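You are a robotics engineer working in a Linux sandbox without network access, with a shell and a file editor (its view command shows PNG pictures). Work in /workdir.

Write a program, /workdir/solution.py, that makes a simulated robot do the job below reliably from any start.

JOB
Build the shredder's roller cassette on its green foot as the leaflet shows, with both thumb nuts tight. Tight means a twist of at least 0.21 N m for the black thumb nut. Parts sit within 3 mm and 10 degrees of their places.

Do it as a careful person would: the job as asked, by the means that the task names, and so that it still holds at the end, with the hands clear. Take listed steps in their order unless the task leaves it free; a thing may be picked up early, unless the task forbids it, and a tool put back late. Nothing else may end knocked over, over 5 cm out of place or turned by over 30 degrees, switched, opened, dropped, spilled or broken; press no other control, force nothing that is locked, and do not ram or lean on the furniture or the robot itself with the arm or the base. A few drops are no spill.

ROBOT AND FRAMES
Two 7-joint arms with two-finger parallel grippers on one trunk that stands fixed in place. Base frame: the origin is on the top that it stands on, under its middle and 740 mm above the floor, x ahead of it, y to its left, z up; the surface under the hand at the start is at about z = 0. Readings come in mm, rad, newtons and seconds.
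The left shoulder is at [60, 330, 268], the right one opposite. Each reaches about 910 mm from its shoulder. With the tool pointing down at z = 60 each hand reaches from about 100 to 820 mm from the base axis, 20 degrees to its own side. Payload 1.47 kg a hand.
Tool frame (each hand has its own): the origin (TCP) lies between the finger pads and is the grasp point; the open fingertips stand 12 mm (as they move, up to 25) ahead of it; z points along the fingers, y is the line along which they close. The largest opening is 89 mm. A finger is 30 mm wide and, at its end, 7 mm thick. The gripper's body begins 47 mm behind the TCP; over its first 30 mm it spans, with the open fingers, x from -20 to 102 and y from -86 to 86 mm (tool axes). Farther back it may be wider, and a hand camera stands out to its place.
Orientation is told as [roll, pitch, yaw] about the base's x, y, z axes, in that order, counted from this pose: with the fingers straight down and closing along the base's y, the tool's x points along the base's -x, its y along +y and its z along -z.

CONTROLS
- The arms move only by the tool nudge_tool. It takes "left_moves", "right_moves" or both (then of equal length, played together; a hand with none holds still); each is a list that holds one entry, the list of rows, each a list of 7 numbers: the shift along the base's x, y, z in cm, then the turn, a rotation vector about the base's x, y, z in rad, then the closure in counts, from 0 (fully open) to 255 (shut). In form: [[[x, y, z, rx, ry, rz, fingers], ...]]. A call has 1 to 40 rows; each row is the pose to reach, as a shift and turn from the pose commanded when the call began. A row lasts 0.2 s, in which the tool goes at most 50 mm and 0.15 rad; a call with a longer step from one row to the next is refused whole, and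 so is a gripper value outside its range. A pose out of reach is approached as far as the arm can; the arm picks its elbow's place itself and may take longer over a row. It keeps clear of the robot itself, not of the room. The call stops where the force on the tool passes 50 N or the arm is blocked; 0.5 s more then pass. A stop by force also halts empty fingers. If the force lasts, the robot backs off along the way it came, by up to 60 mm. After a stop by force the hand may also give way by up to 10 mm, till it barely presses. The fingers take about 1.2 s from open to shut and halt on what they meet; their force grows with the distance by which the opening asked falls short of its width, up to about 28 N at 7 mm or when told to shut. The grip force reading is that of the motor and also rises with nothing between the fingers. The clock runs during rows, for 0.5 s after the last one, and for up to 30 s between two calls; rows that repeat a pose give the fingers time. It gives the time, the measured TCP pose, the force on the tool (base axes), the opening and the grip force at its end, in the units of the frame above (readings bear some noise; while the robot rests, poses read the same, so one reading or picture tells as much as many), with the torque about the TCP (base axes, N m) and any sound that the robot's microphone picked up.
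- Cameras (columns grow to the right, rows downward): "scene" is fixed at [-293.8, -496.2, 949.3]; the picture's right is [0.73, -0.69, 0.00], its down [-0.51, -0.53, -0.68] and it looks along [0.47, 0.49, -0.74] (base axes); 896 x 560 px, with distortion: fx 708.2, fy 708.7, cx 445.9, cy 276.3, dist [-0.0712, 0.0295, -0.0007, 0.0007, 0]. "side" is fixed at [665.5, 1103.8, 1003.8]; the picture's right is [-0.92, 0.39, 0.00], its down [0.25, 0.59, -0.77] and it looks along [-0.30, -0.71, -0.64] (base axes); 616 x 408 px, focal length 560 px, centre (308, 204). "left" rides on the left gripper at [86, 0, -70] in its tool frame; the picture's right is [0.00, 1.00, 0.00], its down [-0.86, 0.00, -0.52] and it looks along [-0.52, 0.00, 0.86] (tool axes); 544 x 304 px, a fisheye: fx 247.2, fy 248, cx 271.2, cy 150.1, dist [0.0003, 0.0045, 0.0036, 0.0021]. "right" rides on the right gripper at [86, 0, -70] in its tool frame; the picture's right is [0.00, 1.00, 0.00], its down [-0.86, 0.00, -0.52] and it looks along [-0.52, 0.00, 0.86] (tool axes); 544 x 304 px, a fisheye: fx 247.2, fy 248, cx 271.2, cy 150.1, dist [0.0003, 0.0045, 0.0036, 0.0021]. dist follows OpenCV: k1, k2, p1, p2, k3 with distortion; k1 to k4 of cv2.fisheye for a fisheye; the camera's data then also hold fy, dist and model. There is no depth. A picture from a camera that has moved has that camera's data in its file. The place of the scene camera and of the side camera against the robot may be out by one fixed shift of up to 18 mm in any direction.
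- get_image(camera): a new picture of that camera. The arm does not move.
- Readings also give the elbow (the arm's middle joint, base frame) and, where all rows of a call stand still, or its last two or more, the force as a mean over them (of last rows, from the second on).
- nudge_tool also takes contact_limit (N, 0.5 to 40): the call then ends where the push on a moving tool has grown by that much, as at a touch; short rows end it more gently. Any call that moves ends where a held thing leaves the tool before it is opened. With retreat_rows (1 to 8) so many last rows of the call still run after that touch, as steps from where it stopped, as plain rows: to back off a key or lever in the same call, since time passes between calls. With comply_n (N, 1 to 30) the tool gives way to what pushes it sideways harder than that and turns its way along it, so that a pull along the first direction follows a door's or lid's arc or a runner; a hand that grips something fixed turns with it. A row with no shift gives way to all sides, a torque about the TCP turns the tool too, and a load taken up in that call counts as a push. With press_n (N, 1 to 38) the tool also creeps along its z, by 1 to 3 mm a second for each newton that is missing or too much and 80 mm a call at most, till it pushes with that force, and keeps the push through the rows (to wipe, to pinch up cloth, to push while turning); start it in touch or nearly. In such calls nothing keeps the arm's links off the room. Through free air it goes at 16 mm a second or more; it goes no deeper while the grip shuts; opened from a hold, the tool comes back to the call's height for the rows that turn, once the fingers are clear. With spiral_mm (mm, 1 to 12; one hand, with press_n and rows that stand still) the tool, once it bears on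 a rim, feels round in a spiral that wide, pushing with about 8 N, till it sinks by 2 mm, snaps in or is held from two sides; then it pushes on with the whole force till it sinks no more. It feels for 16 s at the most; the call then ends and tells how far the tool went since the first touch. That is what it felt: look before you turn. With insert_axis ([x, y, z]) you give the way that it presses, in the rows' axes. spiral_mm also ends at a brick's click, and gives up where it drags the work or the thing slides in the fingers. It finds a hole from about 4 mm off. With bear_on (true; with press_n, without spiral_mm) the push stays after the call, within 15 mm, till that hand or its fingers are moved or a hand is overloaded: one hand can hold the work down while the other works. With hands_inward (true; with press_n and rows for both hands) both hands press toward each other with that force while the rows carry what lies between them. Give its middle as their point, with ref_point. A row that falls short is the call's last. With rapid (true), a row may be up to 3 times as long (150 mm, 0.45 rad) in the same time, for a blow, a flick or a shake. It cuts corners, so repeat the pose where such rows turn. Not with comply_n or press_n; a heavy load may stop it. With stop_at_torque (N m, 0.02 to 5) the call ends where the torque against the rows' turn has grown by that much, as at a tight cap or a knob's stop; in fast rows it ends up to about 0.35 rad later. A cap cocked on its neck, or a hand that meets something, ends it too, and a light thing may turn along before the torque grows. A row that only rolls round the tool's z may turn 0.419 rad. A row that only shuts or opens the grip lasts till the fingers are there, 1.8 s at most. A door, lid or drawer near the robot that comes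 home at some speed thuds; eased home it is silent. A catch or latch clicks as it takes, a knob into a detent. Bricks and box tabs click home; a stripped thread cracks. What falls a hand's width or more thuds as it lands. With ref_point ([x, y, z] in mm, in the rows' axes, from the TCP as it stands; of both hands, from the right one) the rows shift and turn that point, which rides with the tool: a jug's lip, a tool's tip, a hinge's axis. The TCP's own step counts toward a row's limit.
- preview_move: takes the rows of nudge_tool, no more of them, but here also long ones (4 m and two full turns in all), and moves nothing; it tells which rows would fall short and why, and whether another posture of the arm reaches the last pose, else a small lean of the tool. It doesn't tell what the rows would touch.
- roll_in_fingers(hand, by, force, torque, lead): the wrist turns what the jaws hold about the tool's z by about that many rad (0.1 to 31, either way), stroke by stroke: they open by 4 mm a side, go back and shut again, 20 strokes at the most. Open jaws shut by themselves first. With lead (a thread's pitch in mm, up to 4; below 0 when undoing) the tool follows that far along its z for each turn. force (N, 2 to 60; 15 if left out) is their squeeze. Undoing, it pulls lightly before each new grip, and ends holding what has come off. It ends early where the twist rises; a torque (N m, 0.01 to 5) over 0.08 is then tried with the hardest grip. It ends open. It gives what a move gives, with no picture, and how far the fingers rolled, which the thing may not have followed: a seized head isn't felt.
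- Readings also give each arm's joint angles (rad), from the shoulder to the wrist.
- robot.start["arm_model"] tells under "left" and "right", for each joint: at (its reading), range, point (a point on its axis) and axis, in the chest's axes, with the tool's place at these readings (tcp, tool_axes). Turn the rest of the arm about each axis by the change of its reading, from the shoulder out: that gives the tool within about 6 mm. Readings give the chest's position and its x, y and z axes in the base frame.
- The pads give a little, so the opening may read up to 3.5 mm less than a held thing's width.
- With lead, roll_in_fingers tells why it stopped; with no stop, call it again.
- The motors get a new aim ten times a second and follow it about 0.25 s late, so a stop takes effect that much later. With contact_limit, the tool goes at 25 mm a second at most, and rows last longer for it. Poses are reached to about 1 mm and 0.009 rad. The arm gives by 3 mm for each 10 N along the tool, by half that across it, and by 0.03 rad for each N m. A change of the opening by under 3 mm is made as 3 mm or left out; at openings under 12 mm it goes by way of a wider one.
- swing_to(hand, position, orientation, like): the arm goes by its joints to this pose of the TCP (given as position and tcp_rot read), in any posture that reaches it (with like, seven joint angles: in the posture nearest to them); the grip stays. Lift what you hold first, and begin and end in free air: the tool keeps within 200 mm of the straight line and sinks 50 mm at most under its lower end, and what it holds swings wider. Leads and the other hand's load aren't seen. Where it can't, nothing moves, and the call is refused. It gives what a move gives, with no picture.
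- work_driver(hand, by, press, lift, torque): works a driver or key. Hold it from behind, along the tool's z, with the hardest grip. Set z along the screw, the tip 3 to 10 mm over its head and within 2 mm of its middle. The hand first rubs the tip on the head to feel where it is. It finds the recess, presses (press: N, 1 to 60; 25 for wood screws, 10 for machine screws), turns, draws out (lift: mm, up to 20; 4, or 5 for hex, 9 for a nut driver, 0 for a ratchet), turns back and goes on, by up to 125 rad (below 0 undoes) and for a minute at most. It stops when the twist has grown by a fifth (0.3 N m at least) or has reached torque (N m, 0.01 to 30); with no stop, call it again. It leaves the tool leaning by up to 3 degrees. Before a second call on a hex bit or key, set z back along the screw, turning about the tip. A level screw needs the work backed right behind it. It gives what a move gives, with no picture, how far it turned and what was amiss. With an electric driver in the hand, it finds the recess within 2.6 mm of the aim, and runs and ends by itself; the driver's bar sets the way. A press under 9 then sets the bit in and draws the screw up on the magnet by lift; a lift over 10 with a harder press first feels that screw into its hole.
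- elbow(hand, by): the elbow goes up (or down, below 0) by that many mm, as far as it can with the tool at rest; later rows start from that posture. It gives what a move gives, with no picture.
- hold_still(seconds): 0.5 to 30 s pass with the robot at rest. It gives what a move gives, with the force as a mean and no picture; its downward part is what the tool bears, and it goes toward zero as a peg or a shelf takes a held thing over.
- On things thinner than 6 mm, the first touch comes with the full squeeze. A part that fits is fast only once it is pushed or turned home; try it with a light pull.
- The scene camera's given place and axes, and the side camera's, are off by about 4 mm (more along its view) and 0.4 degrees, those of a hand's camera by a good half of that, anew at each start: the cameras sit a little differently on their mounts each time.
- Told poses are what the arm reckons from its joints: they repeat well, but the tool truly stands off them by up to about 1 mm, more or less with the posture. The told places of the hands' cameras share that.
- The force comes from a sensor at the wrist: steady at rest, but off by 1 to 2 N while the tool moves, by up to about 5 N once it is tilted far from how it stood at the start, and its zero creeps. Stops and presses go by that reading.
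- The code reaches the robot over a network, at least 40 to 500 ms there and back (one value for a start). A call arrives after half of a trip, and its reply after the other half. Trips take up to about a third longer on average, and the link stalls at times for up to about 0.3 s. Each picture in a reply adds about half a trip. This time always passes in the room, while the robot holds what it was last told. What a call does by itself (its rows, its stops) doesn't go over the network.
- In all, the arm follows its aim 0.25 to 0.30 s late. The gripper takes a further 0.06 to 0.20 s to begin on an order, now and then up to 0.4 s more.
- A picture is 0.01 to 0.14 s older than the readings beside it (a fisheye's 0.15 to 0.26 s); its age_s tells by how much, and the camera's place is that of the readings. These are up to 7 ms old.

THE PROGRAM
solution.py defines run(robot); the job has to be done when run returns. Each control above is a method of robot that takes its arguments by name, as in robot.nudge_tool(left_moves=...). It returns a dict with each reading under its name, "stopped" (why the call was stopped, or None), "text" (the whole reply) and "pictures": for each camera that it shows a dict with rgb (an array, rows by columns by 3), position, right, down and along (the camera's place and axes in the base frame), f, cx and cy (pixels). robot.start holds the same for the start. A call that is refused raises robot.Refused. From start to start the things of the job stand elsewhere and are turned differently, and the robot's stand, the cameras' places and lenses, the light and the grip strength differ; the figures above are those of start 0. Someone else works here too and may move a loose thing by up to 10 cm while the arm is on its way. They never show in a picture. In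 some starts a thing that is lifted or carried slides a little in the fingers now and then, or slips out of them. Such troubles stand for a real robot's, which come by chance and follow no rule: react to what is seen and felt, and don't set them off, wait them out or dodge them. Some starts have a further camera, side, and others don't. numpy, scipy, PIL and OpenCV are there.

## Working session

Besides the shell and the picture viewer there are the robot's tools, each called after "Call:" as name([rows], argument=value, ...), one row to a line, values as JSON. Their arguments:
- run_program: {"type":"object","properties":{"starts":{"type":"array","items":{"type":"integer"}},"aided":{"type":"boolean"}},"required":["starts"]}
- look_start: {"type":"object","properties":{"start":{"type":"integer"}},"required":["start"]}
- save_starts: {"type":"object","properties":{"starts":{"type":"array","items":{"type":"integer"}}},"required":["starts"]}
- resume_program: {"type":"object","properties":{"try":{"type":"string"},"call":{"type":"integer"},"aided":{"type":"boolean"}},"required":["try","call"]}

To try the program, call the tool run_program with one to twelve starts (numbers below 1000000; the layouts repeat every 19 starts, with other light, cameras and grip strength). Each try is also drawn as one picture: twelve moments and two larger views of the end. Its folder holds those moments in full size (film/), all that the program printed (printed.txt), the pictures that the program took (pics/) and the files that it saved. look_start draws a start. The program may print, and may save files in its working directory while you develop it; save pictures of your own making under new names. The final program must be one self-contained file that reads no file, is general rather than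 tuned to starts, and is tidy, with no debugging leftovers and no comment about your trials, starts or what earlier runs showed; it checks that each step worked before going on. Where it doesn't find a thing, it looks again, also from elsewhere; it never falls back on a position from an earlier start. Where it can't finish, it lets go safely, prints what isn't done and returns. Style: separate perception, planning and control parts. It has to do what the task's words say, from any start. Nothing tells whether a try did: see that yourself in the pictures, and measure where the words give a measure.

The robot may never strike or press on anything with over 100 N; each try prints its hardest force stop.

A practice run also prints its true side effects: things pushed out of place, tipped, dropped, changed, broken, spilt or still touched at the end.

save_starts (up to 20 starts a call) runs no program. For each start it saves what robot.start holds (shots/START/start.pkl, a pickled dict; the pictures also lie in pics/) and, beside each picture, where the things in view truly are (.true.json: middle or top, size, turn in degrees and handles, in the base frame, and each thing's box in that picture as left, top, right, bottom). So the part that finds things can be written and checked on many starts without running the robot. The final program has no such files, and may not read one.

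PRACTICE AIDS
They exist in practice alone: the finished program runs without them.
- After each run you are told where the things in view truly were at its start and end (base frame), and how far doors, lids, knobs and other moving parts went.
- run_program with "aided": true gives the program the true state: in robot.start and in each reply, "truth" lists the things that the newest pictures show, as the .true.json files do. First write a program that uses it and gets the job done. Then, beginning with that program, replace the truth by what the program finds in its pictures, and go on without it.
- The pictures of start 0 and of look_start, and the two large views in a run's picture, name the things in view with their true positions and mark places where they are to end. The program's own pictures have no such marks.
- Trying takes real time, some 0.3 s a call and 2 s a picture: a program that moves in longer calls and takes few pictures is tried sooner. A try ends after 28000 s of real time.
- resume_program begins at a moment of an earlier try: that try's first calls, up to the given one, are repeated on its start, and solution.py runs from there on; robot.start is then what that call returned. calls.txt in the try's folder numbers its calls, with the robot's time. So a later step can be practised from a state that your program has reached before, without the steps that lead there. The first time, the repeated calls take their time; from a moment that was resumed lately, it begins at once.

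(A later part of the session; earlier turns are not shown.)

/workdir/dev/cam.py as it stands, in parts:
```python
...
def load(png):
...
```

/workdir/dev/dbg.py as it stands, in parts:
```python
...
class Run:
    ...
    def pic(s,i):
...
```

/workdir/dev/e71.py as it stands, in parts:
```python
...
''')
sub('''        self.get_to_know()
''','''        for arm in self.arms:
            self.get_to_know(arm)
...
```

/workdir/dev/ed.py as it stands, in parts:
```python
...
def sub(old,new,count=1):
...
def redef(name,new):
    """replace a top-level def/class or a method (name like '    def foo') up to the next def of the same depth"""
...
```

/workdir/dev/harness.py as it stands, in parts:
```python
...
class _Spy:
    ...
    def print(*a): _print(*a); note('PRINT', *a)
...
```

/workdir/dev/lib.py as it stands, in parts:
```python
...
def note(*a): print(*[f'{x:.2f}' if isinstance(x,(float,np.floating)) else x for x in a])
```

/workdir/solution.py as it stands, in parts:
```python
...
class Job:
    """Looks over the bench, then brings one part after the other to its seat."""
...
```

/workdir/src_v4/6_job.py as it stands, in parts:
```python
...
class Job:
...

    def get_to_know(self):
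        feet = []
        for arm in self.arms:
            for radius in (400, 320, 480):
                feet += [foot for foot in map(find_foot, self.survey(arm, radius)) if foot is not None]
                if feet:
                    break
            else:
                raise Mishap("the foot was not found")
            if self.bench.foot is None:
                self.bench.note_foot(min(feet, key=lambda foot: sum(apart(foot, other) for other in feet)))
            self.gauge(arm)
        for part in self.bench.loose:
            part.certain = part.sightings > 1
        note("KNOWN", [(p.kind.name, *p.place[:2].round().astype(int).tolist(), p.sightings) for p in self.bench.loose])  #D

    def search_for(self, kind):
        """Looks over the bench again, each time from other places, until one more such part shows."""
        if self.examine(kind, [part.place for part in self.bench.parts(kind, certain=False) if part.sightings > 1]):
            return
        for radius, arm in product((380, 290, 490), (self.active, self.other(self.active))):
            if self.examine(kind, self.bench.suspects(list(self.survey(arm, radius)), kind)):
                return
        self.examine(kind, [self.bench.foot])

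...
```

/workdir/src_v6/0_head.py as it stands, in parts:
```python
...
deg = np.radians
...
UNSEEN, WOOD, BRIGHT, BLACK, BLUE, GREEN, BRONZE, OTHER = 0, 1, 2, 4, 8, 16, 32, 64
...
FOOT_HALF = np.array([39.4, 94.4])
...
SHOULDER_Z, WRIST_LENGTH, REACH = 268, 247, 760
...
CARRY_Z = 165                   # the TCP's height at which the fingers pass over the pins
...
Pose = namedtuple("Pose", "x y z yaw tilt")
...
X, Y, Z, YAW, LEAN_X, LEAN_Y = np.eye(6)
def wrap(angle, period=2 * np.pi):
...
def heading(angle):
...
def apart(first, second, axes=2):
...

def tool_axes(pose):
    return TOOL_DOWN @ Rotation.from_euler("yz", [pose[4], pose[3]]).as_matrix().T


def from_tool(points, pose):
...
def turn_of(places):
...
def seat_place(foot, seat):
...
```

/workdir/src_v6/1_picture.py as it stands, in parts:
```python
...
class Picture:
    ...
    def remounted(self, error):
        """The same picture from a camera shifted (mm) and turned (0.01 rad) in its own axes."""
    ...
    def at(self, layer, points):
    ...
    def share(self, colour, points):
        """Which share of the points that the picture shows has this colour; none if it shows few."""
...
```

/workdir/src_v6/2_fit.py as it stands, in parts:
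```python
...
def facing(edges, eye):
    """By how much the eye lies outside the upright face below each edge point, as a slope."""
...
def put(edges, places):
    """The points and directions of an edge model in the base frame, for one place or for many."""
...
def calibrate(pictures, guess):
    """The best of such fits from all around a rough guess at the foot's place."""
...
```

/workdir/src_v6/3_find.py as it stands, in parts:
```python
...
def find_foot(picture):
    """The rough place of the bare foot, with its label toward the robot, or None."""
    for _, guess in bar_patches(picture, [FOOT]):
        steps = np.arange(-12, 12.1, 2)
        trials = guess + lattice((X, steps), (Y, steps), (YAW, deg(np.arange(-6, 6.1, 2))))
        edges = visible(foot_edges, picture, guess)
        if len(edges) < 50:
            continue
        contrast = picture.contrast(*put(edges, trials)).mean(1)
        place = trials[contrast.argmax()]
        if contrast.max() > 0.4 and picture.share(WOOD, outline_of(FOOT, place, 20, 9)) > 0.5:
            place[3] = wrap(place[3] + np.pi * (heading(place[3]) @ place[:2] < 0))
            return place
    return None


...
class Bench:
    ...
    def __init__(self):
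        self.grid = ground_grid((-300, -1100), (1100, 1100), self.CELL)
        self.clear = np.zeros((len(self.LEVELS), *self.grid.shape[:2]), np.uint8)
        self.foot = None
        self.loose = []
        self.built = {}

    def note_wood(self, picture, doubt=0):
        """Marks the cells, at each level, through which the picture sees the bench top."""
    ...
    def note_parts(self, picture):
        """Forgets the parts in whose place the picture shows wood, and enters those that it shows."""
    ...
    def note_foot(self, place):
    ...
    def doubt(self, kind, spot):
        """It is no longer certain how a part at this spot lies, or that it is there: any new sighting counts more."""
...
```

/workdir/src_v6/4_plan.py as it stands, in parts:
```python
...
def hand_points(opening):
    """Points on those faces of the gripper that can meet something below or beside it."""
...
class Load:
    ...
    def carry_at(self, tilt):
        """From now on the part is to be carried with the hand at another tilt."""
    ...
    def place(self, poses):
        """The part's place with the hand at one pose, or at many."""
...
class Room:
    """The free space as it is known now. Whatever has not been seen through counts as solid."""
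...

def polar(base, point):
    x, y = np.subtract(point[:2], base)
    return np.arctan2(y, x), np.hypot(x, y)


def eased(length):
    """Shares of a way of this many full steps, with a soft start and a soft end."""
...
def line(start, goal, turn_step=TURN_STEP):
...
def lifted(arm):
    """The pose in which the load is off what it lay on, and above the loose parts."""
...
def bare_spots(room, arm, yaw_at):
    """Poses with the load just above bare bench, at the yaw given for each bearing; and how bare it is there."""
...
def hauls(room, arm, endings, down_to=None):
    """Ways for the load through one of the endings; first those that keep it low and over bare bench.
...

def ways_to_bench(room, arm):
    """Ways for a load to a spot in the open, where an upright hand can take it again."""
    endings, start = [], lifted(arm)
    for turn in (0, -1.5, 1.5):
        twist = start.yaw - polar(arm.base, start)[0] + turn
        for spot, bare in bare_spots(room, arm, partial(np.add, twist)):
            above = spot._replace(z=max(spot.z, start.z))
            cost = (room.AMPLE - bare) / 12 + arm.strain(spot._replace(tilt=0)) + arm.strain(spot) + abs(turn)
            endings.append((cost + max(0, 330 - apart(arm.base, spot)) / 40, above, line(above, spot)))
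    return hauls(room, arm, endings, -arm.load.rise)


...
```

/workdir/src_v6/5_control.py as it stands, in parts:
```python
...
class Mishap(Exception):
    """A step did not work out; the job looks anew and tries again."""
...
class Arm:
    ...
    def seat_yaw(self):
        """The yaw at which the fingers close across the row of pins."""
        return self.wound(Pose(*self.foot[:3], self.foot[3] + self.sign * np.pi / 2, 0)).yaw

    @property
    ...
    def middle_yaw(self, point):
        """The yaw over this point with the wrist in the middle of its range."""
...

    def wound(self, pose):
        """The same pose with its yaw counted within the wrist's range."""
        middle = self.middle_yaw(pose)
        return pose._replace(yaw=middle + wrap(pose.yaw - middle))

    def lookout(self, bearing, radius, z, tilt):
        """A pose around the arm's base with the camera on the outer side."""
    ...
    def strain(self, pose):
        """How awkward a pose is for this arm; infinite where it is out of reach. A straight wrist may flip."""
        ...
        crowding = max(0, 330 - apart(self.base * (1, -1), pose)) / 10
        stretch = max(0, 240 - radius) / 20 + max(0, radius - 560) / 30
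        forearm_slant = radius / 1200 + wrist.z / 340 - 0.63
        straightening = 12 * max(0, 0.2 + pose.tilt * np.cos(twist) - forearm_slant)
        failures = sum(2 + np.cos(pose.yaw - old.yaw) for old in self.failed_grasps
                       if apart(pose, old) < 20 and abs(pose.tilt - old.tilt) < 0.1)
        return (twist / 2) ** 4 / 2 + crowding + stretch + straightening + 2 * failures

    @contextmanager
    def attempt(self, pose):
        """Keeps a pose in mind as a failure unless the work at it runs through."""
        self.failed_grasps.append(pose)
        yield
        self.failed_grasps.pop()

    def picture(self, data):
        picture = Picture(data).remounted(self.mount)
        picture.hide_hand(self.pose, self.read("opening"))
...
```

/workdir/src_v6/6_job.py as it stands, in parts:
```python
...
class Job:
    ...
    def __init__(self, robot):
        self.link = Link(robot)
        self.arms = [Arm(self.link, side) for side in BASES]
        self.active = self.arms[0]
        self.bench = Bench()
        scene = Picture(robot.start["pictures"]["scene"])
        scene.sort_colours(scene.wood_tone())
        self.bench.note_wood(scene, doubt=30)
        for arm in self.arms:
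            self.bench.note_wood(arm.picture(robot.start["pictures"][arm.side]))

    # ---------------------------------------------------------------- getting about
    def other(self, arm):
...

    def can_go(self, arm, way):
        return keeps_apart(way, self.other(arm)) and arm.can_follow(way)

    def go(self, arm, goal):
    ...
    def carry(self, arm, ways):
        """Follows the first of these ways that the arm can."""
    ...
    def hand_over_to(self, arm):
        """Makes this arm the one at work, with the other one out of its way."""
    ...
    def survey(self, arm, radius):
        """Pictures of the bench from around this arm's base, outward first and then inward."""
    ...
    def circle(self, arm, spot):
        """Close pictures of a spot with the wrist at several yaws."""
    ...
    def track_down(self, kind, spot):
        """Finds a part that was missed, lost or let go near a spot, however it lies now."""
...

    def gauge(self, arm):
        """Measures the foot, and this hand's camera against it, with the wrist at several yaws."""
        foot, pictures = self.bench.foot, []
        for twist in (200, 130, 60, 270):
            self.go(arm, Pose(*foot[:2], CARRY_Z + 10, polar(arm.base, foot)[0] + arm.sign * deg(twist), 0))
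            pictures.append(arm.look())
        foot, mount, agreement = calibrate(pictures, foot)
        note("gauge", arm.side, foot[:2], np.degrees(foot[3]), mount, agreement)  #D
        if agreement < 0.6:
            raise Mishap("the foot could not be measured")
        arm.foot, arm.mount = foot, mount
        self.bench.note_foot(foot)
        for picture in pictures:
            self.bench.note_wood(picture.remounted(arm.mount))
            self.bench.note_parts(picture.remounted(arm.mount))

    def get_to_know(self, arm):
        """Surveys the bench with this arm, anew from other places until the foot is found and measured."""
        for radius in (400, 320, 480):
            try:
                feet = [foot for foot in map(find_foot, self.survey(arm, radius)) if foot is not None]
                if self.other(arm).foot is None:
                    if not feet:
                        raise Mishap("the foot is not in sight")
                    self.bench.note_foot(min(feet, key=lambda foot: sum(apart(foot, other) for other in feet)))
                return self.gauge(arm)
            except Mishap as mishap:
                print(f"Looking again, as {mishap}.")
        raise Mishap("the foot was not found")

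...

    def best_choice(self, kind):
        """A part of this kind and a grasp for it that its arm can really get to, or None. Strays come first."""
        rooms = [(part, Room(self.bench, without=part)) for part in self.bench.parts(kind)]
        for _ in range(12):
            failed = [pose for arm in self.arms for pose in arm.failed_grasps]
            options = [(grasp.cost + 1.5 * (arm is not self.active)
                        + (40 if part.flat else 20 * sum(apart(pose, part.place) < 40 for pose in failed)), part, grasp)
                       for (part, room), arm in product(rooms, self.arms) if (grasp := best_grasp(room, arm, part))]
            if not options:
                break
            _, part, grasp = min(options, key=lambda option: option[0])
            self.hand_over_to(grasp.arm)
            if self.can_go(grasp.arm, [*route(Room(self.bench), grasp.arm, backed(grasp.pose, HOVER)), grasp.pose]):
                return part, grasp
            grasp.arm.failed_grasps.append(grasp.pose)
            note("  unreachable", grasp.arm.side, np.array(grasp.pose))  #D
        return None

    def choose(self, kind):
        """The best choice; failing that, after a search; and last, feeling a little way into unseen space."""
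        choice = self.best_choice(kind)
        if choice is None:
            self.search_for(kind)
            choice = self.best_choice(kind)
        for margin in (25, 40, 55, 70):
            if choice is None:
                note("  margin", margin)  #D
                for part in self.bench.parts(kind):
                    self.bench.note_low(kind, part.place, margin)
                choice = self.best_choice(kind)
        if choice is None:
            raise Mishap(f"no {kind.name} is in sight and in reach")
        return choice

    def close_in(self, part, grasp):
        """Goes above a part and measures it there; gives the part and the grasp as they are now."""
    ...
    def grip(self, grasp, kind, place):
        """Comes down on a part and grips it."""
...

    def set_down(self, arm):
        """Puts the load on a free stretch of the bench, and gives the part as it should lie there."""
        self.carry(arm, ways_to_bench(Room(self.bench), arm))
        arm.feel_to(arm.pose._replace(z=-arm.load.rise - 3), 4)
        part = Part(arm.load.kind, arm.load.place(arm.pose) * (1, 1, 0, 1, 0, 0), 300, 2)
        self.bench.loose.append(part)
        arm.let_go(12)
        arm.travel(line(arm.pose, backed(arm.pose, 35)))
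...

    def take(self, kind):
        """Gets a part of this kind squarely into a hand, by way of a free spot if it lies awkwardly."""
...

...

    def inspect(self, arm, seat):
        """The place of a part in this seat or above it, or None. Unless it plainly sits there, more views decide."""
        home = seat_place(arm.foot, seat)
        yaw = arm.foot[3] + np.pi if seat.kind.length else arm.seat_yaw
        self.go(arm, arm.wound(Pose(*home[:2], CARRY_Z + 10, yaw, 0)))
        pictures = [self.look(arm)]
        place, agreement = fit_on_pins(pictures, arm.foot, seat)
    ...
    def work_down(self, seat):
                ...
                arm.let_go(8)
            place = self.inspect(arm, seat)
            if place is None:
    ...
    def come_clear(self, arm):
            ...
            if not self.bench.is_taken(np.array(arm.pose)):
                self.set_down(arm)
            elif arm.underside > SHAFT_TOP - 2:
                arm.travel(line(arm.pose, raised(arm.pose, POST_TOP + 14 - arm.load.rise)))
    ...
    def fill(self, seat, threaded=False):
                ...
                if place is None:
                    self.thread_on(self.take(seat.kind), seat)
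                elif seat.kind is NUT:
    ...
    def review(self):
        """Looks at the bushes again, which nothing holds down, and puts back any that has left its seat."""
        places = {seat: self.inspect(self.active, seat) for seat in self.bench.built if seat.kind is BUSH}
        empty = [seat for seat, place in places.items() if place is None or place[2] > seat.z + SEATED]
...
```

```bash
cd /workdir; cat src/1_picture.py src/2_fit.py; cat dev/harness.py; cat dev/dbg.py; cat dev/ed.py; cat dev/chk.py
```

```text
# ================================================================== PERCEPTION

class Picture:
    """A colour picture with the model of its camera, placed in the base frame."""

    def __init__(self, data):
        self.smooth = cv2.GaussianBlur(np.asarray(data["rgb"], np.float32), (0, 0), 0.6)
        self.position = np.array(data["position"], float)
        self.axes = Rotation.from_matrix([data["right"], data["down"], data["along"]]).as_matrix()
        self.focal = np.array([data["f"], data.get("fy", data["f"])])
        self.centre = np.array([data["cx"], data["cy"]])
        self.fisheye = data.get("model") == "fisheye"
        self.dist = np.array(data.get("dist", [0, 0]), float)
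        self.usable = np.pad(np.ones(np.subtract(self.smooth.shape[:2], 6), np.uint8), 3)

    def remounted(self, error):
        """The same picture from a camera shifted (mm) and turned (0.01 rad) in its own axes."""
        other = copy.copy(self)
        other.position = self.position + error[:3] @ self.axes
        other.axes = Rotation.from_rotvec(error[3:] / 100).as_matrix() @ self.axes
        return other

    def project(self, points):
        local = (points - self.position) @ self.axes.T
        side = np.hypot(local[..., 0], local[..., 1]) + 1e-9
        angle = np.arctan2(side, local[..., 2])
        if self.fisheye:
            radius = angle * np.polyval([*self.dist[::-1], 1], angle ** 2)
        else:
            radius = np.tan(np.minimum(angle, 1.0))
            radius = radius * np.polyval([self.dist[1], self.dist[0], 1], radius ** 2)
        return self.centre + self.focal * local[..., :2] * (radius / side)[..., None]

    def sample(self, layer, pixels, method=cv2.INTER_LINEAR):
        """Values of a picture-sized layer at these pixels; zero outside the picture."""
        grid = pixels.reshape(len(pixels), -1, 2).astype(np.float32)
        return cv2.remap(layer, grid, None, method).reshape(pixels.shape[:-1] + layer.shape[2:])

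    def at(self, layer, points):
        return self.sample(layer, self.project(points), cv2.INTER_NEAREST)

    def covered_by(self, points):
        """Per pixel: whether it lies among these points, which stand a few mm apart."""
        pixels = self.project(points).round().astype(int)[:, ::-1]
        layer = np.zeros_like(self.usable)
        layer[tuple(pixels[((pixels >= 0) & (pixels < layer.shape)).all(1)].T)] = 1
        return cv2.dilate(layer, disc(4))

    def hide(self, points):
        """Marks the outline of a convex body as unusable."""
        outline = cv2.convexHull(self.project(points).round().astype(np.int32))
        cv2.fillConvexPoly(self.usable, outline, 0)
        cv2.polylines(self.usable, [outline], True, 0, 3)

    def without(self, bodies):
        """The same picture with these convex bodies hidden."""
        other = copy.copy(self)
        other.usable = self.usable.copy()
        for points in bodies:
            other.hide(points)
        return other

    def hide_hand(self, pose, opening):
        """Marks the fingers and the dark corners of the lens as unusable."""
        rows, columns = np.indices(self.usable.shape)
        self.usable[np.hypot(columns - self.centre[0], rows - self.centre[1]) > 1.05 * self.focal[0]] = 0
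        for corners, half in finger_outline(opening):
            for side in (1, -1):
                body = np.array([(x, side * y, z) for y, z in corners for x in (-half, half)])
                self.hide(from_tool(body, pose))

    @cached_property
    def tones(self):
        """Per pixel: redness, blueness and brightness, as logarithms."""
        red, green, blue = np.log(self.smooth + 4).transpose(2, 0, 1)
        return np.dstack([red - green, blue - green, green])

    def wood_tone(self):
        """The tone of the bench top for this camera: the warmest wide stretch in front of the robot."""
        grid = ground_grid((100, -700), (600, 700), 10)
        tones = self.at(self.tones, grid)[self.at(self.usable, grid) > 0]
        warmth = tones[:, 0] - tones[:, 1]
        return np.median(tones[abs(warmth - np.percentile(warmth, 85)) < 0.15], axis=0)

    def sort_colours(self, wood):
        """Gives each pixel its colour, judged against the bench top's tone and its brightness near by."""
        red, blue, light = (self.tones - wood).transpose(2, 0, 1)
        wooden = (abs(red) < 0.07) & (abs(blue) < 0.11) & (light > -0.9) & (self.usable > 0)
        shade = cv2.blur(light * wooden, (71, 71)) / (cv2.blur(wooden.astype(float), (71, 71)) + 0.02)
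        grey, lit = (red < -0.04) & (blue > 0.06), light - shade
        rules = [(UNSEEN, self.usable == 0),
                 (WOOD, wooden),
                 (BRONZE, (red > 0.09) & (blue < -0.12)),
                 (BLUE, (red < -0.24) & (blue > 0.52)),
                 (GREEN, (red < -0.3) & (blue < 0.15)),
                 (BLACK, (lit < -0.9) | grey & (lit < -0.5)),
                 (BLACK | BRIGHT, grey & (lit < -0.15)),
                 (BRIGHT, grey)]
        self.colours = np.select([rule for _, rule in rules], [name for name, _ in rules], OTHER).astype(np.uint8)

    def share(self, colour, points):
        """Which share of the points that the picture shows has this colour; none if it shows few."""
        colours = self.at(self.colours, points)
        seen = colours[colours != UNSEEN]
        return np.mean(seen & colour > 0) if len(seen) > 0.4 * colours.size else 0.0

    def across(self, points, tangents):
        """The pixels of points on edges, and the picture's directions across those edges."""
        pixels = self.project(points)
        along = self.project(points + 0.1 * tangents) - pixels
        return pixels, along[..., ::-1] * (1, -1) / np.linalg.norm(along, axis=-1, keepdims=True)

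    def contrast(self, points, tangents):
        """From 0 to 1: how clearly the colour changes across each of these edge points."""
        pixels, normals = self.across(points, tangents)
        step = self.sample(self.smooth, pixels + 0.8 * normals) - self.sample(self.smooth, pixels - 0.8 * normals)
        step = np.linalg.norm(step, axis=-1) / (np.linalg.norm(self.sample(self.smooth, pixels), axis=-1) + 60)
        return step / (step + 0.12)

    def nearest_edges(self, points, tangents, reach):
        """Where the picture has an edge near each edge point: pixels, normals and whether it has one."""
        pixels, normals = self.across(points, tangents)
        steps = np.arange(-reach - 1, reach + 1.01, 0.25)
        lines = pixels[:, None] + steps[:, None] * normals[:, None]
        profile = self.sample(self.smooth, lines, cv2.INTER_CUBIC)
        slope = np.linalg.norm(profile[:, 4:] - profile[:, :-4], axis=2)
        before, here, after, steps = slope[:, :-2], slope[:, 1:-1], slope[:, 2:], steps[3:-3]
        merit = here * ((here >= before) & (here > after)) * np.exp(-0.8 * (steps / reach) ** 2)
        best = np.arange(len(pixels)), merit.argmax(1)
        bend = np.minimum(before[best] - 2 * here[best] + after[best], -1e-6)
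        offsets = steps[best[1]] + np.clip(0.125 * (before[best] - after[best]) / bend, -0.25, 0.25)
        return pixels + offsets[:, None] * normals, normals, merit[best] > 4


def disc(radius):
    return cv2.getStructuringElement(cv2.MORPH_ELLIPSE, (2 * int(radius) + 1,) * 2)


def ground_grid(low, high, cell, height=0.0):
    x, y = np.meshgrid(np.arange(low[0], high[0], cell), np.arange(low[1], high[1], cell), indexing="ij")
    return np.dstack([x, y, np.full(x.shape, height)])


# ------------------------------------------------------------------ edge models
# An edge model is an array of rows: a point, then the edge's direction there.

def rim(radius, z, y=0.0, angles=None):
    angles = np.linspace(0, 2 * np.pi, int(12 + 1.3 * radius), False) if angles is None else angles
    x, across = heading(angles).T
    return np.c_[radius * x, y + radius * across, z + 0 * x, -across, x, 0 * x]


def border(corners, z, shares):
    """Points along the sides of a polygon whose corners run anticlockwise."""
    rows = []
    for first, second in zip(corners, np.roll(corners, -1, 0)):
        side = second - first
        rows += [[*(first + share * side), z, *side / np.linalg.norm(side), 0] for share in shares(side)]
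    return np.array(rows)


def rectangle(half, z):
    corners = np.array([(1, -1), (1, 1), (-1, 1), (-1, -1)]) * half
    return border(corners, z, lambda side: np.linspace(0.07, 0.93, int(np.linalg.norm(side) / 8)))


def facing(edges, eye):
    """By how much the eye lies outside the upright face below each edge point, as a slope."""
    sight = eye - edges[:, :3]
    return (sight[:, 0] * edges[:, 4] - sight[:, 1] * edges[:, 3]) / np.linalg.norm(sight, axis=1)


def part_edges(kind, eye):
    """The edges of a part as seen from a point in the part's own frame."""
    top, radius = kind.height, kind.width / 2
    if eye[2] < 0:
        return np.vstack([rim(radius, kind.waist), rim(kind.neck / 2, 0), rim(kind.bore / 2, 0)])
    if kind.hexagon:
        corners = kind.bore / np.sqrt(3) * heading(deg(np.arange(30, 390, 60)))
        bore = border(corners, top, lambda side: (0.2, 0.35, 0.5, 0.65, 0.8))
    else:
        bore = rim(kind.bore / 2, top)
    if kind is GEAR:
        tooth = [(19.3, -0.14), (24.4, -0.03), (24.4, 0.03), (19.3, 0.14)]
        corners = [r * heading(deg(20) * n + angle) for n in range(18) for r, angle in tooth]
        flanks = border(np.array(corners), top, lambda side: [0.5])
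        return np.vstack([flanks, bore])
    if kind is RING:
        outline = rim(radius - 0.85, top - 0.35)
        return np.vstack([outline[facing(outline, eye) < 0.45], bore])
    if kind.length:
        outline = rectangle((radius, kind.length / 2), top)
        bore = np.vstack([rim(size / 2, top, side * y) for size, y in ((kind.bore, SHAFT_Y), (kind.hole, POST_Y))
                          for side in (1, -1)])
    else:
        outline = rim(radius, top)
    near = facing(outline, eye) > 0.15
    lower = outline[near] - (0, 0, top - kind.waist, 0, 0, 0)
    return np.vstack([outline[~near] if kind.colour == BLACK else outline, lower, bore])


def foot_edges(eye):
    """The edges of the bare foot, its shafts and its posts as seen from a point in its frame."""
    outline = rectangle(FOOT_HALF, FOOT_TOP)
    slope = facing(outline, eye)
    edges = [outline[(slope < -0.03) | (slope > 0.15)]]
    for y, radius, top in [(side * y, *pin) for y, *pin in PINS for side in (1, -1)]:
        away = np.array([0, y]) - eye[:2]
        distance, bearing = np.linalg.norm(away), np.arctan2(away[1], away[0])
        if distance > 35:
            edges.append(rim(radius - 0.8, top - 0.7, y, bearing + np.linspace(-0.9, 0.9, 7)))
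            for side in heading(bearing + np.array([1, -1]) * (np.pi / 2 + np.arcsin(radius / distance))):
                edges.append([[*(radius * side + (0, y)), z, 0, 0, 1] for z in np.linspace(102, 114, 6)])
    return np.vstack(edges)


def put(edges, places):
    """The points and directions of an edge model in the base frame, for one place or for many."""
    turn = np.swapaxes(turn_of(places), -1, -2)
    return edges[:, :3] @ turn + places[..., None, :3], edges[:, 3:] @ turn


def visible(model, picture, place):
    """Those edges of a model, put at this place, that the picture can show."""
    edges = model((picture.position - place[:3]) @ turn_of(place))
    return edges[picture.at(picture.usable, put(edges, place)[0]) > 0]


# ------------------------------------------------------------------ fitting edge models

def fit_edges(views, size, reaches):
    """Finds the numbers, each of about unit size, with which views() lies on the pictures' edges.

    views(numbers) lists (picture, points, directions). Also gives the share of points that agree.
    """
    numbers = np.zeros(size)
    for reach in reaches:
        found = [picture.nearest_edges(points, tangents, reach) for picture, points, tangents in views(numbers)]
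        pixels, normals, clear = (np.concatenate(column) for column in zip(*found))

        def misses(trial):
            expected = np.vstack([picture.project(points) for picture, points, _ in views(trial)])
            return ((expected - pixels) * normals).sum(1)

        miss = misses(numbers)
        slopes = np.array([misses(numbers + 0.01 * unit) - miss for unit in np.eye(size)]).T / 0.01
        step = np.zeros(size)
        for _ in range(5):
            weighted = slopes.T * clear / (1 + ((miss + slopes @ step) / max(0.4, reach / 5)) ** 2)
            step = -np.linalg.solve(weighted @ slopes + np.eye(size), weighted @ miss + numbers)
        numbers = numbers + step
    return numbers, np.mean(clear & (abs(miss + slopes @ step) < 0.8))


def fit_part(pictures, kind, guess, search, freedom):
    """The place of a part near a guess, and the share of its edges that the pictures bear out.

    search lists the changes of the place that are tried first; freedom lists the ways in which
    the best of them is then refined, each as large as the doubt along it.
    """
    def views_at(place):
        views = [(picture, visible(partial(part_edges, kind), picture, place)) for picture in pictures]
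        return [view for view in views if len(view[1]) >= 12]

    trials = guess + search
    start = trials[np.argmax(sum(picture.contrast(*put(edges, trials)).mean(1) for picture, edges in views_at(guess)))]
    views = views_at(start)
    if not views:
        return guess, 0.0
    numbers, agreement = fit_edges(lambda trial: [(picture, *put(edges, start + trial @ freedom))
                                                  for picture, edges in views], len(freedom), (2.5, 2, 1.5))
    place = start + numbers @ freedom
    return hexagon_turn(pictures[0], kind, place) if kind is RING else place, agreement


def hexagon_turn(picture, kind, place):
    """The place with the yaw at which the dark corners of a part's hexagonal bore stand."""
    angles, flats = deg(np.arange(0, 360, 4)), kind.bore / 2
    rims = np.array([put(rim(flats * size, kind.height, angles=angles), place)[0] for size in (1, 1.05, 1.1, 1.15)])
    light = picture.sample(picture.tones[..., 2], picture.project(rims)).mean(0)
    return place + YAW * np.angle(light @ np.exp(6j * angles)) / 6


def lattice(*axes):
    """All sums of steps along several ways; each axis is a way and its list of steps."""
    sums = np.zeros((1, 6))
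    for way, steps in axes:
        sums = (sums[:, None] + np.outer(steps, way)).reshape(-1, 6)
    return sums


def fit_foot(pictures, foot):
    """The foot's place, the error of a hand camera's mount and their agreement with views at several yaws."""
    mount, freedom = np.zeros(6), np.array([10 * X, 10 * Y, 0.1 * YAW])
    for reaches in ((8, 6, 5, 4), (3, 2, 2, 1.5)):
        models = [visible(foot_edges, picture.remounted(mount), foot) for picture in pictures]

        def views(trial):
            return [(picture.remounted(mount + trial[3:] * MOUNT_DOUBT), *put(edges, foot + trial[:3] @ freedom))
                    for picture, edges in zip(pictures, models)]

        numbers, agreement = fit_edges(views, 9, reaches)
        foot, mount = foot + numbers[:3] @ freedom, mount + numbers[3:] * MOUNT_DOUBT
    return foot, mount, agreement


def calibrate(pictures, guess):
    """The best of such fits from all around a rough guess at the foot's place."""
    steps = range(-15, 16, 5)
    starts = guess + lattice((X, steps), (Y, steps), (YAW, deg([-2, 2])))
    return fit_foot(pictures, max((fit_foot(pictures, start) for start in starts), key=lambda fit: fit[2])[0])




# ------------------------------------------------------------------ development only
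import pickle, time as _time, traceback
np.set_printoptions(precision=2, suppress=True, linewidth=200)
_LOG = []
def note(*a):
    _LOG.append(' '.join(f'{x:.2f}' if isinstance(x, (float, np.floating)) else str(x) for x in a))
    with open('log.txt', 'a') as f: f.write(_LOG[-1] + '\n')
class _Spy:
    def __init__(s, r):
        s.r = r; s.start = r.start; s.Refused = r.Refused; s.last = r.start; s.shots = []; s.n = 0; s.calls = []
    def __getattr__(s, name):
        def call(**k):
            s.n += 1
            out = getattr(s.r, name)(**k)
            if name == 'get_image':
                c = k['camera']
                s.shots.append(dict(side=c, pic=out['pictures'][c], reading={a: b for a, b in s.last.items() if a.startswith(c + '_') or a == 'time'}, truth=out.get('truth')))
                note('    pic', len(s.shots) - 1, c, 'call', s.n)
                if out.get('truth') and c + '_position' in s.last:
                    p = np.array(s.last[c + '_position'])
                    near = sorted((t for t in out['truth'] if np.hypot(*(p[:2] - t['centre'][:2])) < 16), key=lambda t: -t['centre'][2])[:1]
                    for t in near: note('    truth', t['name'], t['centre'], t['yaw'], t['tilt'], 'tcp', p)
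            elif name == 'preview_move':
                if 'would fall short' in out['text']: note('    preview', out['text'][:260].replace('\n', ' '))
            else:
                s.last = out
                s.calls.append({a: b for a, b in out.items() if a not in ('pictures', 'truth', 'text')})
                if out['stopped']: note('    stop', s.n, out['stopped'])
                for l in out['text'].split('\n'):
                    if 'sound' in l or 'heard' in l: note('    sound', s.n, l[:100])
            return out
        return call
_run = run
def run(robot):
    spy = _Spy(robot); t0 = _time.time(); c0 = _time.process_time()
    global print
    _print = print
    def print(*a): _print(*a); note('PRINT', *a)
    try: _run(spy)
    except Exception: print(traceback.format_exc()[-1200:])
    finally:
        print('sim %.0f s, real %.0f s, cpu %.0f s, %d calls, %d pics' % (spy.last['time'], _time.time() - t0, _time.process_time() - c0, spy.n, len(spy.shots)))
        pickle.dump(dict(shots=spy.shots, start=robot.start, calls=spy.calls), open('shots.pkl', 'wb'))
from lib import *
import re
loadsrc(globals(),'9')
class Run:
    def __init__(s,name):
        s.dir=f'/workdir/runs/{name}'; s.d=pickle.load(open(s.dir+'/shots.pkl','rb')); s.log=open(s.dir+'/log.txt').read().split('\n')
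        class R: pass
        r=R(); r.start=s.d['start']; s.job=Job(r); s.arms={a.side:a for a in s.job.arms}
        for l in s.log:
            if l.startswith('gauge'):
                v=list(map(float,re.findall(r'-?\d+\.?\d*',l))); a=s.arms[l.split()[1]]; a.foot=np.array([v[0],v[1],0,deg(v[2]),0,0]); a.mount=np.array(v[3:9])
    def pic(s,i):
        sh=s.d['shots'][i]; a=s.arms[sh['side']]; a.link.reading=sh['reading']; return a,a.picture(sh['pic']),sh
def overlay(p,sets,centre,half=75,z=4,cols=((255,0,0),(0,255,255),(255,255,0))):
    c=np.clip(np.round(centre).astype(int),half,[544-half,304-half]); im=cv2.resize(np.clip(p.smooth,0,255).astype(np.uint8)[c[1]-half:c[1]+half,c[0]-half:c[0]+half],None,fx=z,fy=z,interpolation=cv2.INTER_CUBIC)
    for P,col in zip(sets,cols):
        for q in P-c+half: cv2.circle(im,(int(((q[0]+.5)*z-.5)*16),int(((q[1]+.5)*z-.5)*16)),18,col,-1,cv2.LINE_AA,4)
    return im
def model_px(p,kind,place): return p.project(put(visible(partial(part_edges,kind),p,place),place)[0])
def replay(name,upto):
    """the bench as it was after picture upto-1"""
    r=Run(name); b=r.job.bench; b.note_foot(r.arms['left'].foot)
    for i in range(upto):
        a,p,sh=r.pic(i); b.note_wood(p); b.note_parts(p)
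        if i==22:
            for q in b.loose: q.certain=q.sightings>1
    return r,b
import glob
def sub(old,new,count=1):
    hits=[f for f in sorted(glob.glob('/workdir/src/*.py')) if old in open(f).read()]
    assert len(hits)==1,(len(hits),old[:80])
    s=open(hits[0]).read(); assert count==0 or s.count(old)==count,(s.count(old),old[:80]); open(hits[0],'w').write(s.replace(old,new))
def redef(name,new):
    """replace a top-level def/class or a method (name like '    def foo') up to the next def of the same depth"""
    import re
    hits=[f for f in sorted(glob.glob('/workdir/src/*.py')) if '\n'+name+'(' in open(f).read()]
    assert len(hits)==1,(len(hits),name)
    s=open(hits[0]).read(); a=s.index('\n'+name+'(')+1; ind=len(name)-len(name.lstrip())
    m=re.compile(r'\n+(?= {0,%d}[^ \n])'%ind).search(s,s.index(':\n',a))
    b=m.start() if m else len(s.rstrip('\n'))
    open(hits[0],'w').write(s[:a]+new.strip('\n')+s[b:])
# verdict from the last truth in a run's shots + log
import sys,glob,re,pickle,numpy as np
for d in sorted(glob.glob(f'/workdir/runs/{sys.argv[1]}_*'),key=lambda d:int(d.split('start')[-1])):
    L=open(d+'/log.txt').read()
    print(d.split('/')[-1],'built' if 'cassette is built' in L else 'NOT','retries',L.count('Trying again'),'hangs',L.count('HANGS'),'margin',L.count('  margin'),'unflip',L.count('UNFLIP'),'unreach',L.count('unreachable'),re.findall(r'tightened to (\S+)',L),re.findall(r'sim (\d+)',L))
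```

```bash
cd /workdir/dev; cat lib.py | head -40; cat > v30.py <<'E'
from dbg import *
import glob
def side_score(pictures, foot):
    strip = np.array([(-FOOT_HALF[0], y, z, 0, -1, 0) for y in range(-45, 46, 3) for z in (3, 5, 7)])
    out=[]
    for p in pictures:
        eye=(p.position-foot[:3])@turn_of(foot)
        s=facing(strip,eye).min()
        pts=put(strip,foot)[0]
        if s>0.12:
            c=p.at(p.colours,pts); seen=c[c!=0]
            if len(seen)>0.4*len(c): out.append((s,np.mean(seen==GREEN),np.mean(seen==WOOD),np.mean(seen&(BRIGHT|BLACK)>0)))
    return out
for d in sorted(glob.glob('/workdir/runs/05[01]_*'))[::2]:
    r=Run(d.split('/')[-1]); L=r.log; idx=[]
    last=[]
    for l in L:
        if l.startswith('    pic'): last.append(int(l.split()[1]))
        if l.startswith('gauge'): idx.append(last[-4:])
    row=[]
    for turn in (0,np.pi):
        res=[]
        for g in idx:
            ps=[r.pic(i) for i in g]; res+=side_score([p for a,p,_ in ps],ps[0][0].foot+turn*YAW)
        row.append(' '.join('%.2f:g%.1f/w%.1f/b%.1f'%x for x in res))
    print(d.split('_')[-1],'F',row[0],'\n       B',row[1])
E
python3 v30.py
```

```text
import sys,glob,pickle,os,time
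sys.path.insert(0,'/workdir/dev')
import numpy as np, cv2
from mont import mont
from cam import truth
def source(upto='9'):
    return ''.join(open(f).read() for f in sorted(glob.glob('/workdir/src/*.py')) if os.path.basename(f)[0]<=upto)
def loadsrc(g,upto='9'):
    for f in sorted(glob.glob('/workdir/src/*.py')):
        if os.path.basename(f)[0]<=upto: exec(compile(open(f).read(),f,'exec'),g)
np.set_printoptions(precision=2, suppress=True, linewidth=200)
def note(*a): print(*[f'{x:.2f}' if isinstance(x,(float,np.floating)) else x for x in a])
start45 F 0.15:g0.0/w0.0/b0.9 
       B 0.15:g0.3/w0.0/b0.0 0.17:g0.7/w0.0/b0.0
start52 F 0.17:g0.0/w0.0/b1.0 0.19:g0.0/w0.0/b1.0 
       B 0.16:g0.2/w0.0/b0.0 0.14:g0.3/w0.0/b0.0
start54 F 0.17:g0.0/w0.0/b1.0 0.17:g0.0/w0.0/b1.0 
       B 0.14:g0.4/w0.0/b0.0 0.14:g0.5/w0.0/b0.0
start56 F 0.18:g0.0/w0.0/b1.0 0.19:g0.0/w0.0/b1.0 
       B 0.15:g0.5/w0.0/b0.0 0.12:g0.4/w0.0/b0.0
start58 F 0.16:g0.0/w0.0/b1.0 0.17:g0.0/w0.0/b1.0 
       B 0.15:g0.4/w0.0/b0.0
start60 F 0.15:g0.1/w0.0/b0.7 0.18:g0.0/w0.0/b1.0 
       B 0.15:g0.1/w0.0/b0.0 0.12:g0.2/w0.0/b0.0
start62 F 0.18:g0.0/w0.0/b1.0 0.18:g0.0/w0.0/b1.0 
       B 0.15:g0.3/w0.0/b0.0 0.13:g0.1/w0.0/b0.0
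start64 F 0.16:g0.0/w0.0/b0.5 
       B 0.15:g0.3/w0.0/b0.0 0.16:g0.3/w0.0/b0.0
start66 F 0.18:g0.0/w0.0/b1.0 0.17:g0.0/w0.0/b1.0 
       B 0.15:g0.1/w0.0/b0.0 0.12:g0.1/w0.0/b0.0
start68 F 0.19:g0.0/w0.0/b1.0 
       B 0.16:g0.7/w0.0/b0.0 0.17:g0.4/w0.0/b0.0
start70 F 0.16:g0.1/w0.0/b0.8 0.19:g0.0/w0.0/b1.0 
       B 0.16:g0.6/w0.0/b0.0 0.13:g0.4/w0.0/b0.0
start72 F 0.14:g0.1/w0.0/b0.9 0.19:g0.0/w0.0/b1.0 
       B 0.19:g0.7/w0.0/b0.0 0.14:g0.6/w0.0/b0.0
```

```bash
cd /workdir/dev; cat > e_gen.py <<'E'
from ed import *
# label by sight
sub('''            place[3] = wrap(place[3] + np.pi * (heading(place[3]) @ place[:2] < 0))
            return place
    return None
''','''            ahead = heading(0) + heading(polar((0, 0), place)[0])
            place[3] = wrap(place[3] + np.pi * (heading(place[3]) @ ahead < 0))
            return place
    return None


def label_showing(pictures, foot):
    """From 0 to 1: how plainly these pictures show the pale label where a foot at this place has it."""
    strip = np.array([(-FOOT_HALF[0], y, z, 0, -1, 0) for y in range(-45, 46, 3) for z in (3, 5, 7)])
    return max((picture.share(BRIGHT, put(strip, foot)[0]) for picture in pictures
                if facing(strip, (picture.position - foot[:3]) @ turn_of(foot)).min() > 0.12), default=0)
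''')
sub('"""The rough place of the bare foot, with its label toward the robot, or None."""','"""The rough place of the bare foot, taken to face the robot, or None."""')
# polar belongs to the geometry
sub('''def polar(base, point):
    x, y = np.subtract(point[:2], base)
    return np.arctan2(y, x), np.hypot(x, y)


''','')
sub('''def tool_axes(pose):''','''def polar(base, point):
    x, y = np.subtract(point[:2], base)
    return np.arctan2(y, x), np.hypot(x, y)


def tool_axes(pose):''')
# arm
sub('''        self.foot = None
        self.load = None
''','''        self.foot = None
        self.gauged = False
        self.load = None
''')
sub('''        return self.wound(Pose(*self.foot[:3], self.foot[3] + self.sign * np.pi / 2, 0)).yaw
''','''        return self.easier_yaw(self.foot[3] + np.pi / 2)
''')
sub('''    def wound(self, pose):''','''    def easier_yaw(self, yaw):
        """Of this yaw and its opposite, the one that twists the wrist less over the foot."""
        middle = self.middle_yaw(self.foot)
        return middle + wrap(yaw - middle, np.pi)

    def wound(self, pose):''')
sub('''    @contextmanager
    def attempt(''','''    def reaches(self, seat):
        return self.strain(Pose(*seat_place(self.foot, seat)[:2], CARRY_Z, self.seat_yaw, 0)) < np.inf

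    @contextmanager
    def attempt(''')
# plan
redef('def ways_to_bench','''
def ways_to_bench(room, arm, taker):
    """Ways for a load to a spot in the open, where an upright hand of the taker can get it."""
    endings, start = [], lifted(arm)
    for turn in (0, -1.5, 1.5):
        twist = start.yaw - polar(arm.base, start)[0] + turn
        for spot, bare in bare_spots(room, arm, partial(np.add, twist)):
            above, taking = spot._replace(z=max(spot.z, start.z)), taker.lookout(*polar(taker.base, spot), spot.z, 0)
            cost = (room.AMPLE - bare) / 12 + taker.strain(taking) + arm.strain(spot) + abs(turn)
            endings.append((cost + max(0, 330 - apart(taker.base, spot)) / 40, above, line(above, spot)))
    return hauls(room, arm, endings, -arm.load.rise)
''')
# job
sub('''    def can_go(self, arm, way):''','''    def fitters(self, seat):
        """The arms that can work on this seat, the active one first."""
        gauged = [arm for arm in (self.active, self.other(self.active)) if arm.gauged]
        return [arm for arm in gauged if arm.reaches(seat)] or gauged

    def can_go(self, arm, way):''')
redef('    def gauge','''
    def gauge(self, arm):
        """Measures the foot, and this hand's camera against it, if the arm gets there; gives the pictures."""
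        self.hand_over_to(arm)
        pictures = self.circle(arm, self.bench.foot) if apart(arm.base, self.bench.foot) < REACH else []
        if len(pictures) < 3:
            note("nogauge", arm.side, len(pictures))  #D
            return []
        foot, mount, agreement = calibrate(pictures, self.bench.foot)
        note("gauge", arm.side, foot[:2], np.degrees(foot[3]), mount, agreement, len(pictures))  #D
        if agreement < 0.6:
            return []
        arm.foot, arm.mount, arm.gauged = foot, mount, True
        self.bench.note_foot(foot)
        pictures = [picture.remounted(mount) for picture in pictures]
        for picture in pictures:
            self.bench.note_wood(picture)
            self.bench.note_parts(picture)
        return pictures
''')
redef('    def get_to_know','''
    def get_to_know(self):
        """Surveys the bench, anew from other places until the foot is found, and measures the foot."""
        for radius in (400, 320, 480):
            try:
                feet = [foot for arm in self.arms for foot in map(find_foot, self.survey(arm, radius))
                        if foot is not None]
                if not feet:
                    raise Mishap("the foot is not in sight")
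                self.bench.note_foot(min(feet, key=lambda foot: sum(apart(foot, other) for other in feet)))
                pictures = [picture for arm in reversed(self.arms) for picture in self.gauge(arm)]
                if not pictures:
                    raise Mishap("the foot could not be measured")
                break
            except Mishap as mishap:
                print(f"Looking again, as {mishap}.")
        else:
            raise Mishap("the foot was not found")
        front, back = (label_showing(pictures, self.bench.foot + turn * YAW) for turn in (0, np.pi))
        note("label", front, back)  #D
        for arm in self.arms:
            arm.foot = (arm.foot if arm.gauged else self.bench.foot) + np.pi * YAW * (back > front + 0.4)
        self.bench.foot = self.active.foot
''')
sub('''        for arm in self.arms:
            self.get_to_know(arm)
''','''        self.get_to_know()
''')
sub('''    def best_choice(self, kind):
        """A part of this kind and a grasp for it that its arm can really get to, or None. Strays come first."""
''','''    def best_choice(self, kind, fitters):
        """A part of this kind and a grasp for it that its arm can really get to, or None. Strays come first."""
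''')
sub('''            options = [(grasp.cost + 1.5 * (arm is not self.active)
''','''            options = [(grasp.cost + 1.5 * (arm is not self.active) + 15 * (arm not in fitters)
''')
sub('def choose(self, kind):','def choose(self, kind, fitters):')
sub('self.best_choice(kind)','self.best_choice(kind, fitters)',3)
sub('''    def set_down(self, arm):
        """Puts the load on a free stretch of the bench, and gives the part as it should lie there."""
        self.carry(arm, ways_to_bench(Room(self.bench), arm))
''','''    def set_down(self, arm, taker):
        """Puts the load on a free stretch of the bench, and gives the part as it should lie there."""
        self.carry(arm, ways_to_bench(Room(self.bench), arm, taker))
''')
redef('    def take','''
    def take(self, kind, fitters):
        """Gets a part squarely into a fitter's hand, by way of a free spot if it lies awkwardly or out of reach."""
        for _ in range(6):
            part, grasp = self.choose(kind, fitters)
            arm = grasp.arm
            try:
                part, grasp = self.close_in(part, grasp)
                self.grip(grasp, kind, part.place)
            except Mishap:
                arm.failed_grasps.append(grasp.pose)
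                self.bench.doubt(kind, part.place)
                raise
            self.bench.loose.remove(part)
            taker = arm if arm in fitters else fitters[0]
            if grasp.down_at is None and taker is arm:
                return arm
            if part.flat:
                note("  relay", arm.side, taker.side)  #D
                self.set_down(arm, taker).certain = True
            else:
                note("  righting", np.array(grasp.pose), grasp.down_at, grasp.cost)  #D
                arm.load.carry_at(grasp.down_at)
                self.track_down(kind, self.set_down(arm, taker).place)
        raise Mishap(f"the {kind.name} could not be taken squarely")
''')
sub('self.take(seat.kind)','self.take(seat.kind, self.fitters(seat))')
sub('self.set_down(arm)\n','self.set_down(arm, arm)\n',2)
sub('''    def inspect(self, arm, seat):
        """The place of a part in this seat or above it, or None. Unless it plainly sits there, more views decide."""
        home = seat_place(arm.foot, seat)
        yaw = arm.foot[3] + np.pi if seat.kind.length else arm.seat_yaw
        self.go(arm, arm.wound(Pose(*home[:2], CARRY_Z + 10, yaw, 0)))
''','''    def inspect(self, seat):
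        """The place of a part in this seat or above it, or None. Unless it plainly sits there, more views decide."""
        arm = self.fitters(seat)[0]
        self.hand_over_to(arm)
        home = seat_place(arm.foot, seat)
        yaw = arm.easier_yaw(arm.foot[3]) if seat.kind.length else arm.seat_yaw
        self.go(arm, Pose(*home[:2], CARRY_Z + 10, yaw, 0))
''')
sub('self.inspect(arm, seat)','self.inspect(seat)',3)
sub('self.inspect(self.active, seat)','self.inspect(seat)')
E
python3 e_gen.py; cd ..; grep -n "unflip\|def hand_over_to" src/*.py
```

```text
src/5_control.py:161:    def unflip(self):
src/6_job.py:66:    def hand_over_to(self, arm):
src/6_job.py:68:        self.active.unflip()
```

```bash
cd /workdir/dev; cat > e_gen2.py <<'E'
from ed import *
redef('    def get_to_know','''
    def measure_foot(self, guess):
        """Gives each arm the foot's place as that arm sees it. The label tells which way the foot faces."""
        self.bench.note_foot(guess)
        pictures = [picture for arm in reversed(self.arms) for picture in self.gauge(arm)]
        if not pictures:
            raise Mishap("the foot could not be measured")
        front, back = (label_showing(pictures, self.bench.foot + turn * YAW) for turn in (0, np.pi))
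        note("label", front, back)  #D
        for arm in self.arms:
            arm.foot = (arm.foot if arm.gauged else self.bench.foot) + np.pi * YAW * (back > front + 0.4)
        self.bench.foot = self.active.foot

    def get_to_know(self):
        """Surveys the bench with both arms, anew from other places until the foot is found and measured."""
        for radius in (400, 320, 480):
            try:
                sightings = [find_foot(picture) for arm in self.arms for picture in self.survey(arm, radius)]
                feet = [foot for foot in sightings if foot is not None]
                if not feet:
                    raise Mishap("the foot is not in sight")
                return self.measure_foot(min(feet, key=lambda foot: sum(apart(foot, other) for other in feet)))
            except Mishap as mishap:
                print(f"Looking again, as {mishap}.")
        raise Mishap("the foot was not found")
''')
E
python3 e_gen2.py
cat > v31.py <<'E'
from dbg import *
import glob
for d in sorted(glob.glob('/workdir/runs/05[01]_*'))[:19]:
    r=Run(d.split('/')[-1]); b=r.job.bench; row=[]
    wide=heading(deg(np.arange(-88,89,4)))
    for i in range(26):
        a,p,sh=r.pic(i)
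        pts=from_tool(hand_points(89),a.pose)[:,:2]
        _, labels, stats, _ = cv2.connectedComponentsWithStats(b.clear[0])
        top = b.grid[labels == 1 + stats[1:, cv2.CC_STAT_AREA].argmax()][::5, :2]
        g=((top@wide.T).max(0)-pts@wide.T).min()
        if g<60: row.append(f'{i}{a.side[0]}:{g:.0f}')
        b.note_wood(p)
    print(d.split('_')[-1],top.min(0),top.max(0),row)
E
python3 v31.py
```

```text
start45 [-300. -500.] [1096.  956.] ['12r:43']
start51 [ -76. -568.] [792. 760.] ['3l:14', '14r:-119', '15r:55']
start52 [ -64. -528.] [792. 816.] ['13r:36', '14r:-152', '15r:26']
start53 [ -68. -528.] [792. 816.] ['13r:21', '14r:-152', '15r:17']
start54 [-112. -572.] [740. 764.] ['3l:28', '14r:-115', '15r:55']
start55 [ -64. -528.] [796. 816.] ['13r:21', '14r:-156', '15r:13']
start56 [ -60. -616.] [792. 712.] ['2l:20', '3l:-34', '14r:-63', '15r:-120']
start57 [ -68. -676.] [792. 656.] ['2l:-32', '3l:-83', '14r:-9', '15r:-64']
start58 [ -60. -620.] [792. 708.] ['2l:24', '3l:-30', '14r:-67', '15r:-121']
start59 [-116. -568.] [740. 760.] ['3l:18', '14r:-119', '15r:55']
start60 [ -64. -628.] [792. 716.] ['2l:28', '3l:-26', '14r:-54', '15r:-107']
start61 [ -68. -620.] [788. 728.] ['2l:25', '3l:-32', '14r:-55', '15r:-112']
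start62 [ -68. -628.] [792. 724.] ['2l:20', '3l:-31', '14r:-55', '15r:-115']
start63 [ -68. -616.] [792. 724.] ['2l:21', '3l:-34', '14r:-62', '15r:-116']
start64 [-300. -520.] [1096.  952.] []
start65 [ -60. -588.] [796. 772.] ['3l:19', '14r:-106']
start66 [ -72. -632.] [792. 708.] ['2l:24', '3l:-31', '14r:-48', '15r:-107']
start67 [-112. -520.] [740. 824.] ['13r:16', '14r:4']
start68 [ -64. -908.] [792. 412.] ['1l:-100', '2l:-106']
```

```bash
cd /workdir; cat dev/build.py; cat > dev/x_relay.py <<'E'

# dev: pretend that one arm cannot seat, and that the foot was taken the wrong way round
_find_foot = find_foot
def find_foot(picture):
    place = _find_foot(picture)
    return None if place is None else place + np.pi * YAW
_init = Job.__init__
def _new_init(self, robot):
    _init(self, robot)
    mode = int(np.asarray(robot.start["pictures"]["scene"]["rgb"], np.int64).sum() % 4)
    arm = self.arms[mode % 2]
    print("MODE", arm.side, "ungauged" if mode > 1 else "no reach")
    if mode > 1:
        gauge = self.gauge
        self.gauge = lambda a: [] if a is arm else gauge(a)
    else:
        arm.reaches = lambda seat: False
Job.__init__ = _new_init
E
python3 dev/build.py dev/x_relay.py; tail -5 solution.py; awk 'length>120' src/*.py | grep -v '#D'
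```

```text
import sys,glob,re
s=''.join(open(f).read() for f in sorted(glob.glob('/workdir/src/*.py')))
if 'final' in sys.argv: s=''.join(l for l in s.splitlines(True) if not l.rstrip().endswith('#D'))
else:
    for f in sys.argv[1:]: s+='\n'+open(f).read()
    s+=open('/workdir/dev/harness.py').read()
compile(s,'s','exec'); open('/workdir/solution.py','w').write(s); print(s.count('\n'),'lines')
1959 lines
    try: _run(spy)
    except Exception: print(traceback.format_exc()[-1200:])
    finally:
        print('sim %.0f s, real %.0f s, cpu %.0f s, %d calls, %d pics' % (spy.last['time'], _time.time() - t0, _time.process_time() - c0, spy.n, len(spy.shots)))
        pickle.dump(dict(shots=spy.shots, start=robot.start, calls=spy.calls), open('shots.pkl', 'wb'))
```

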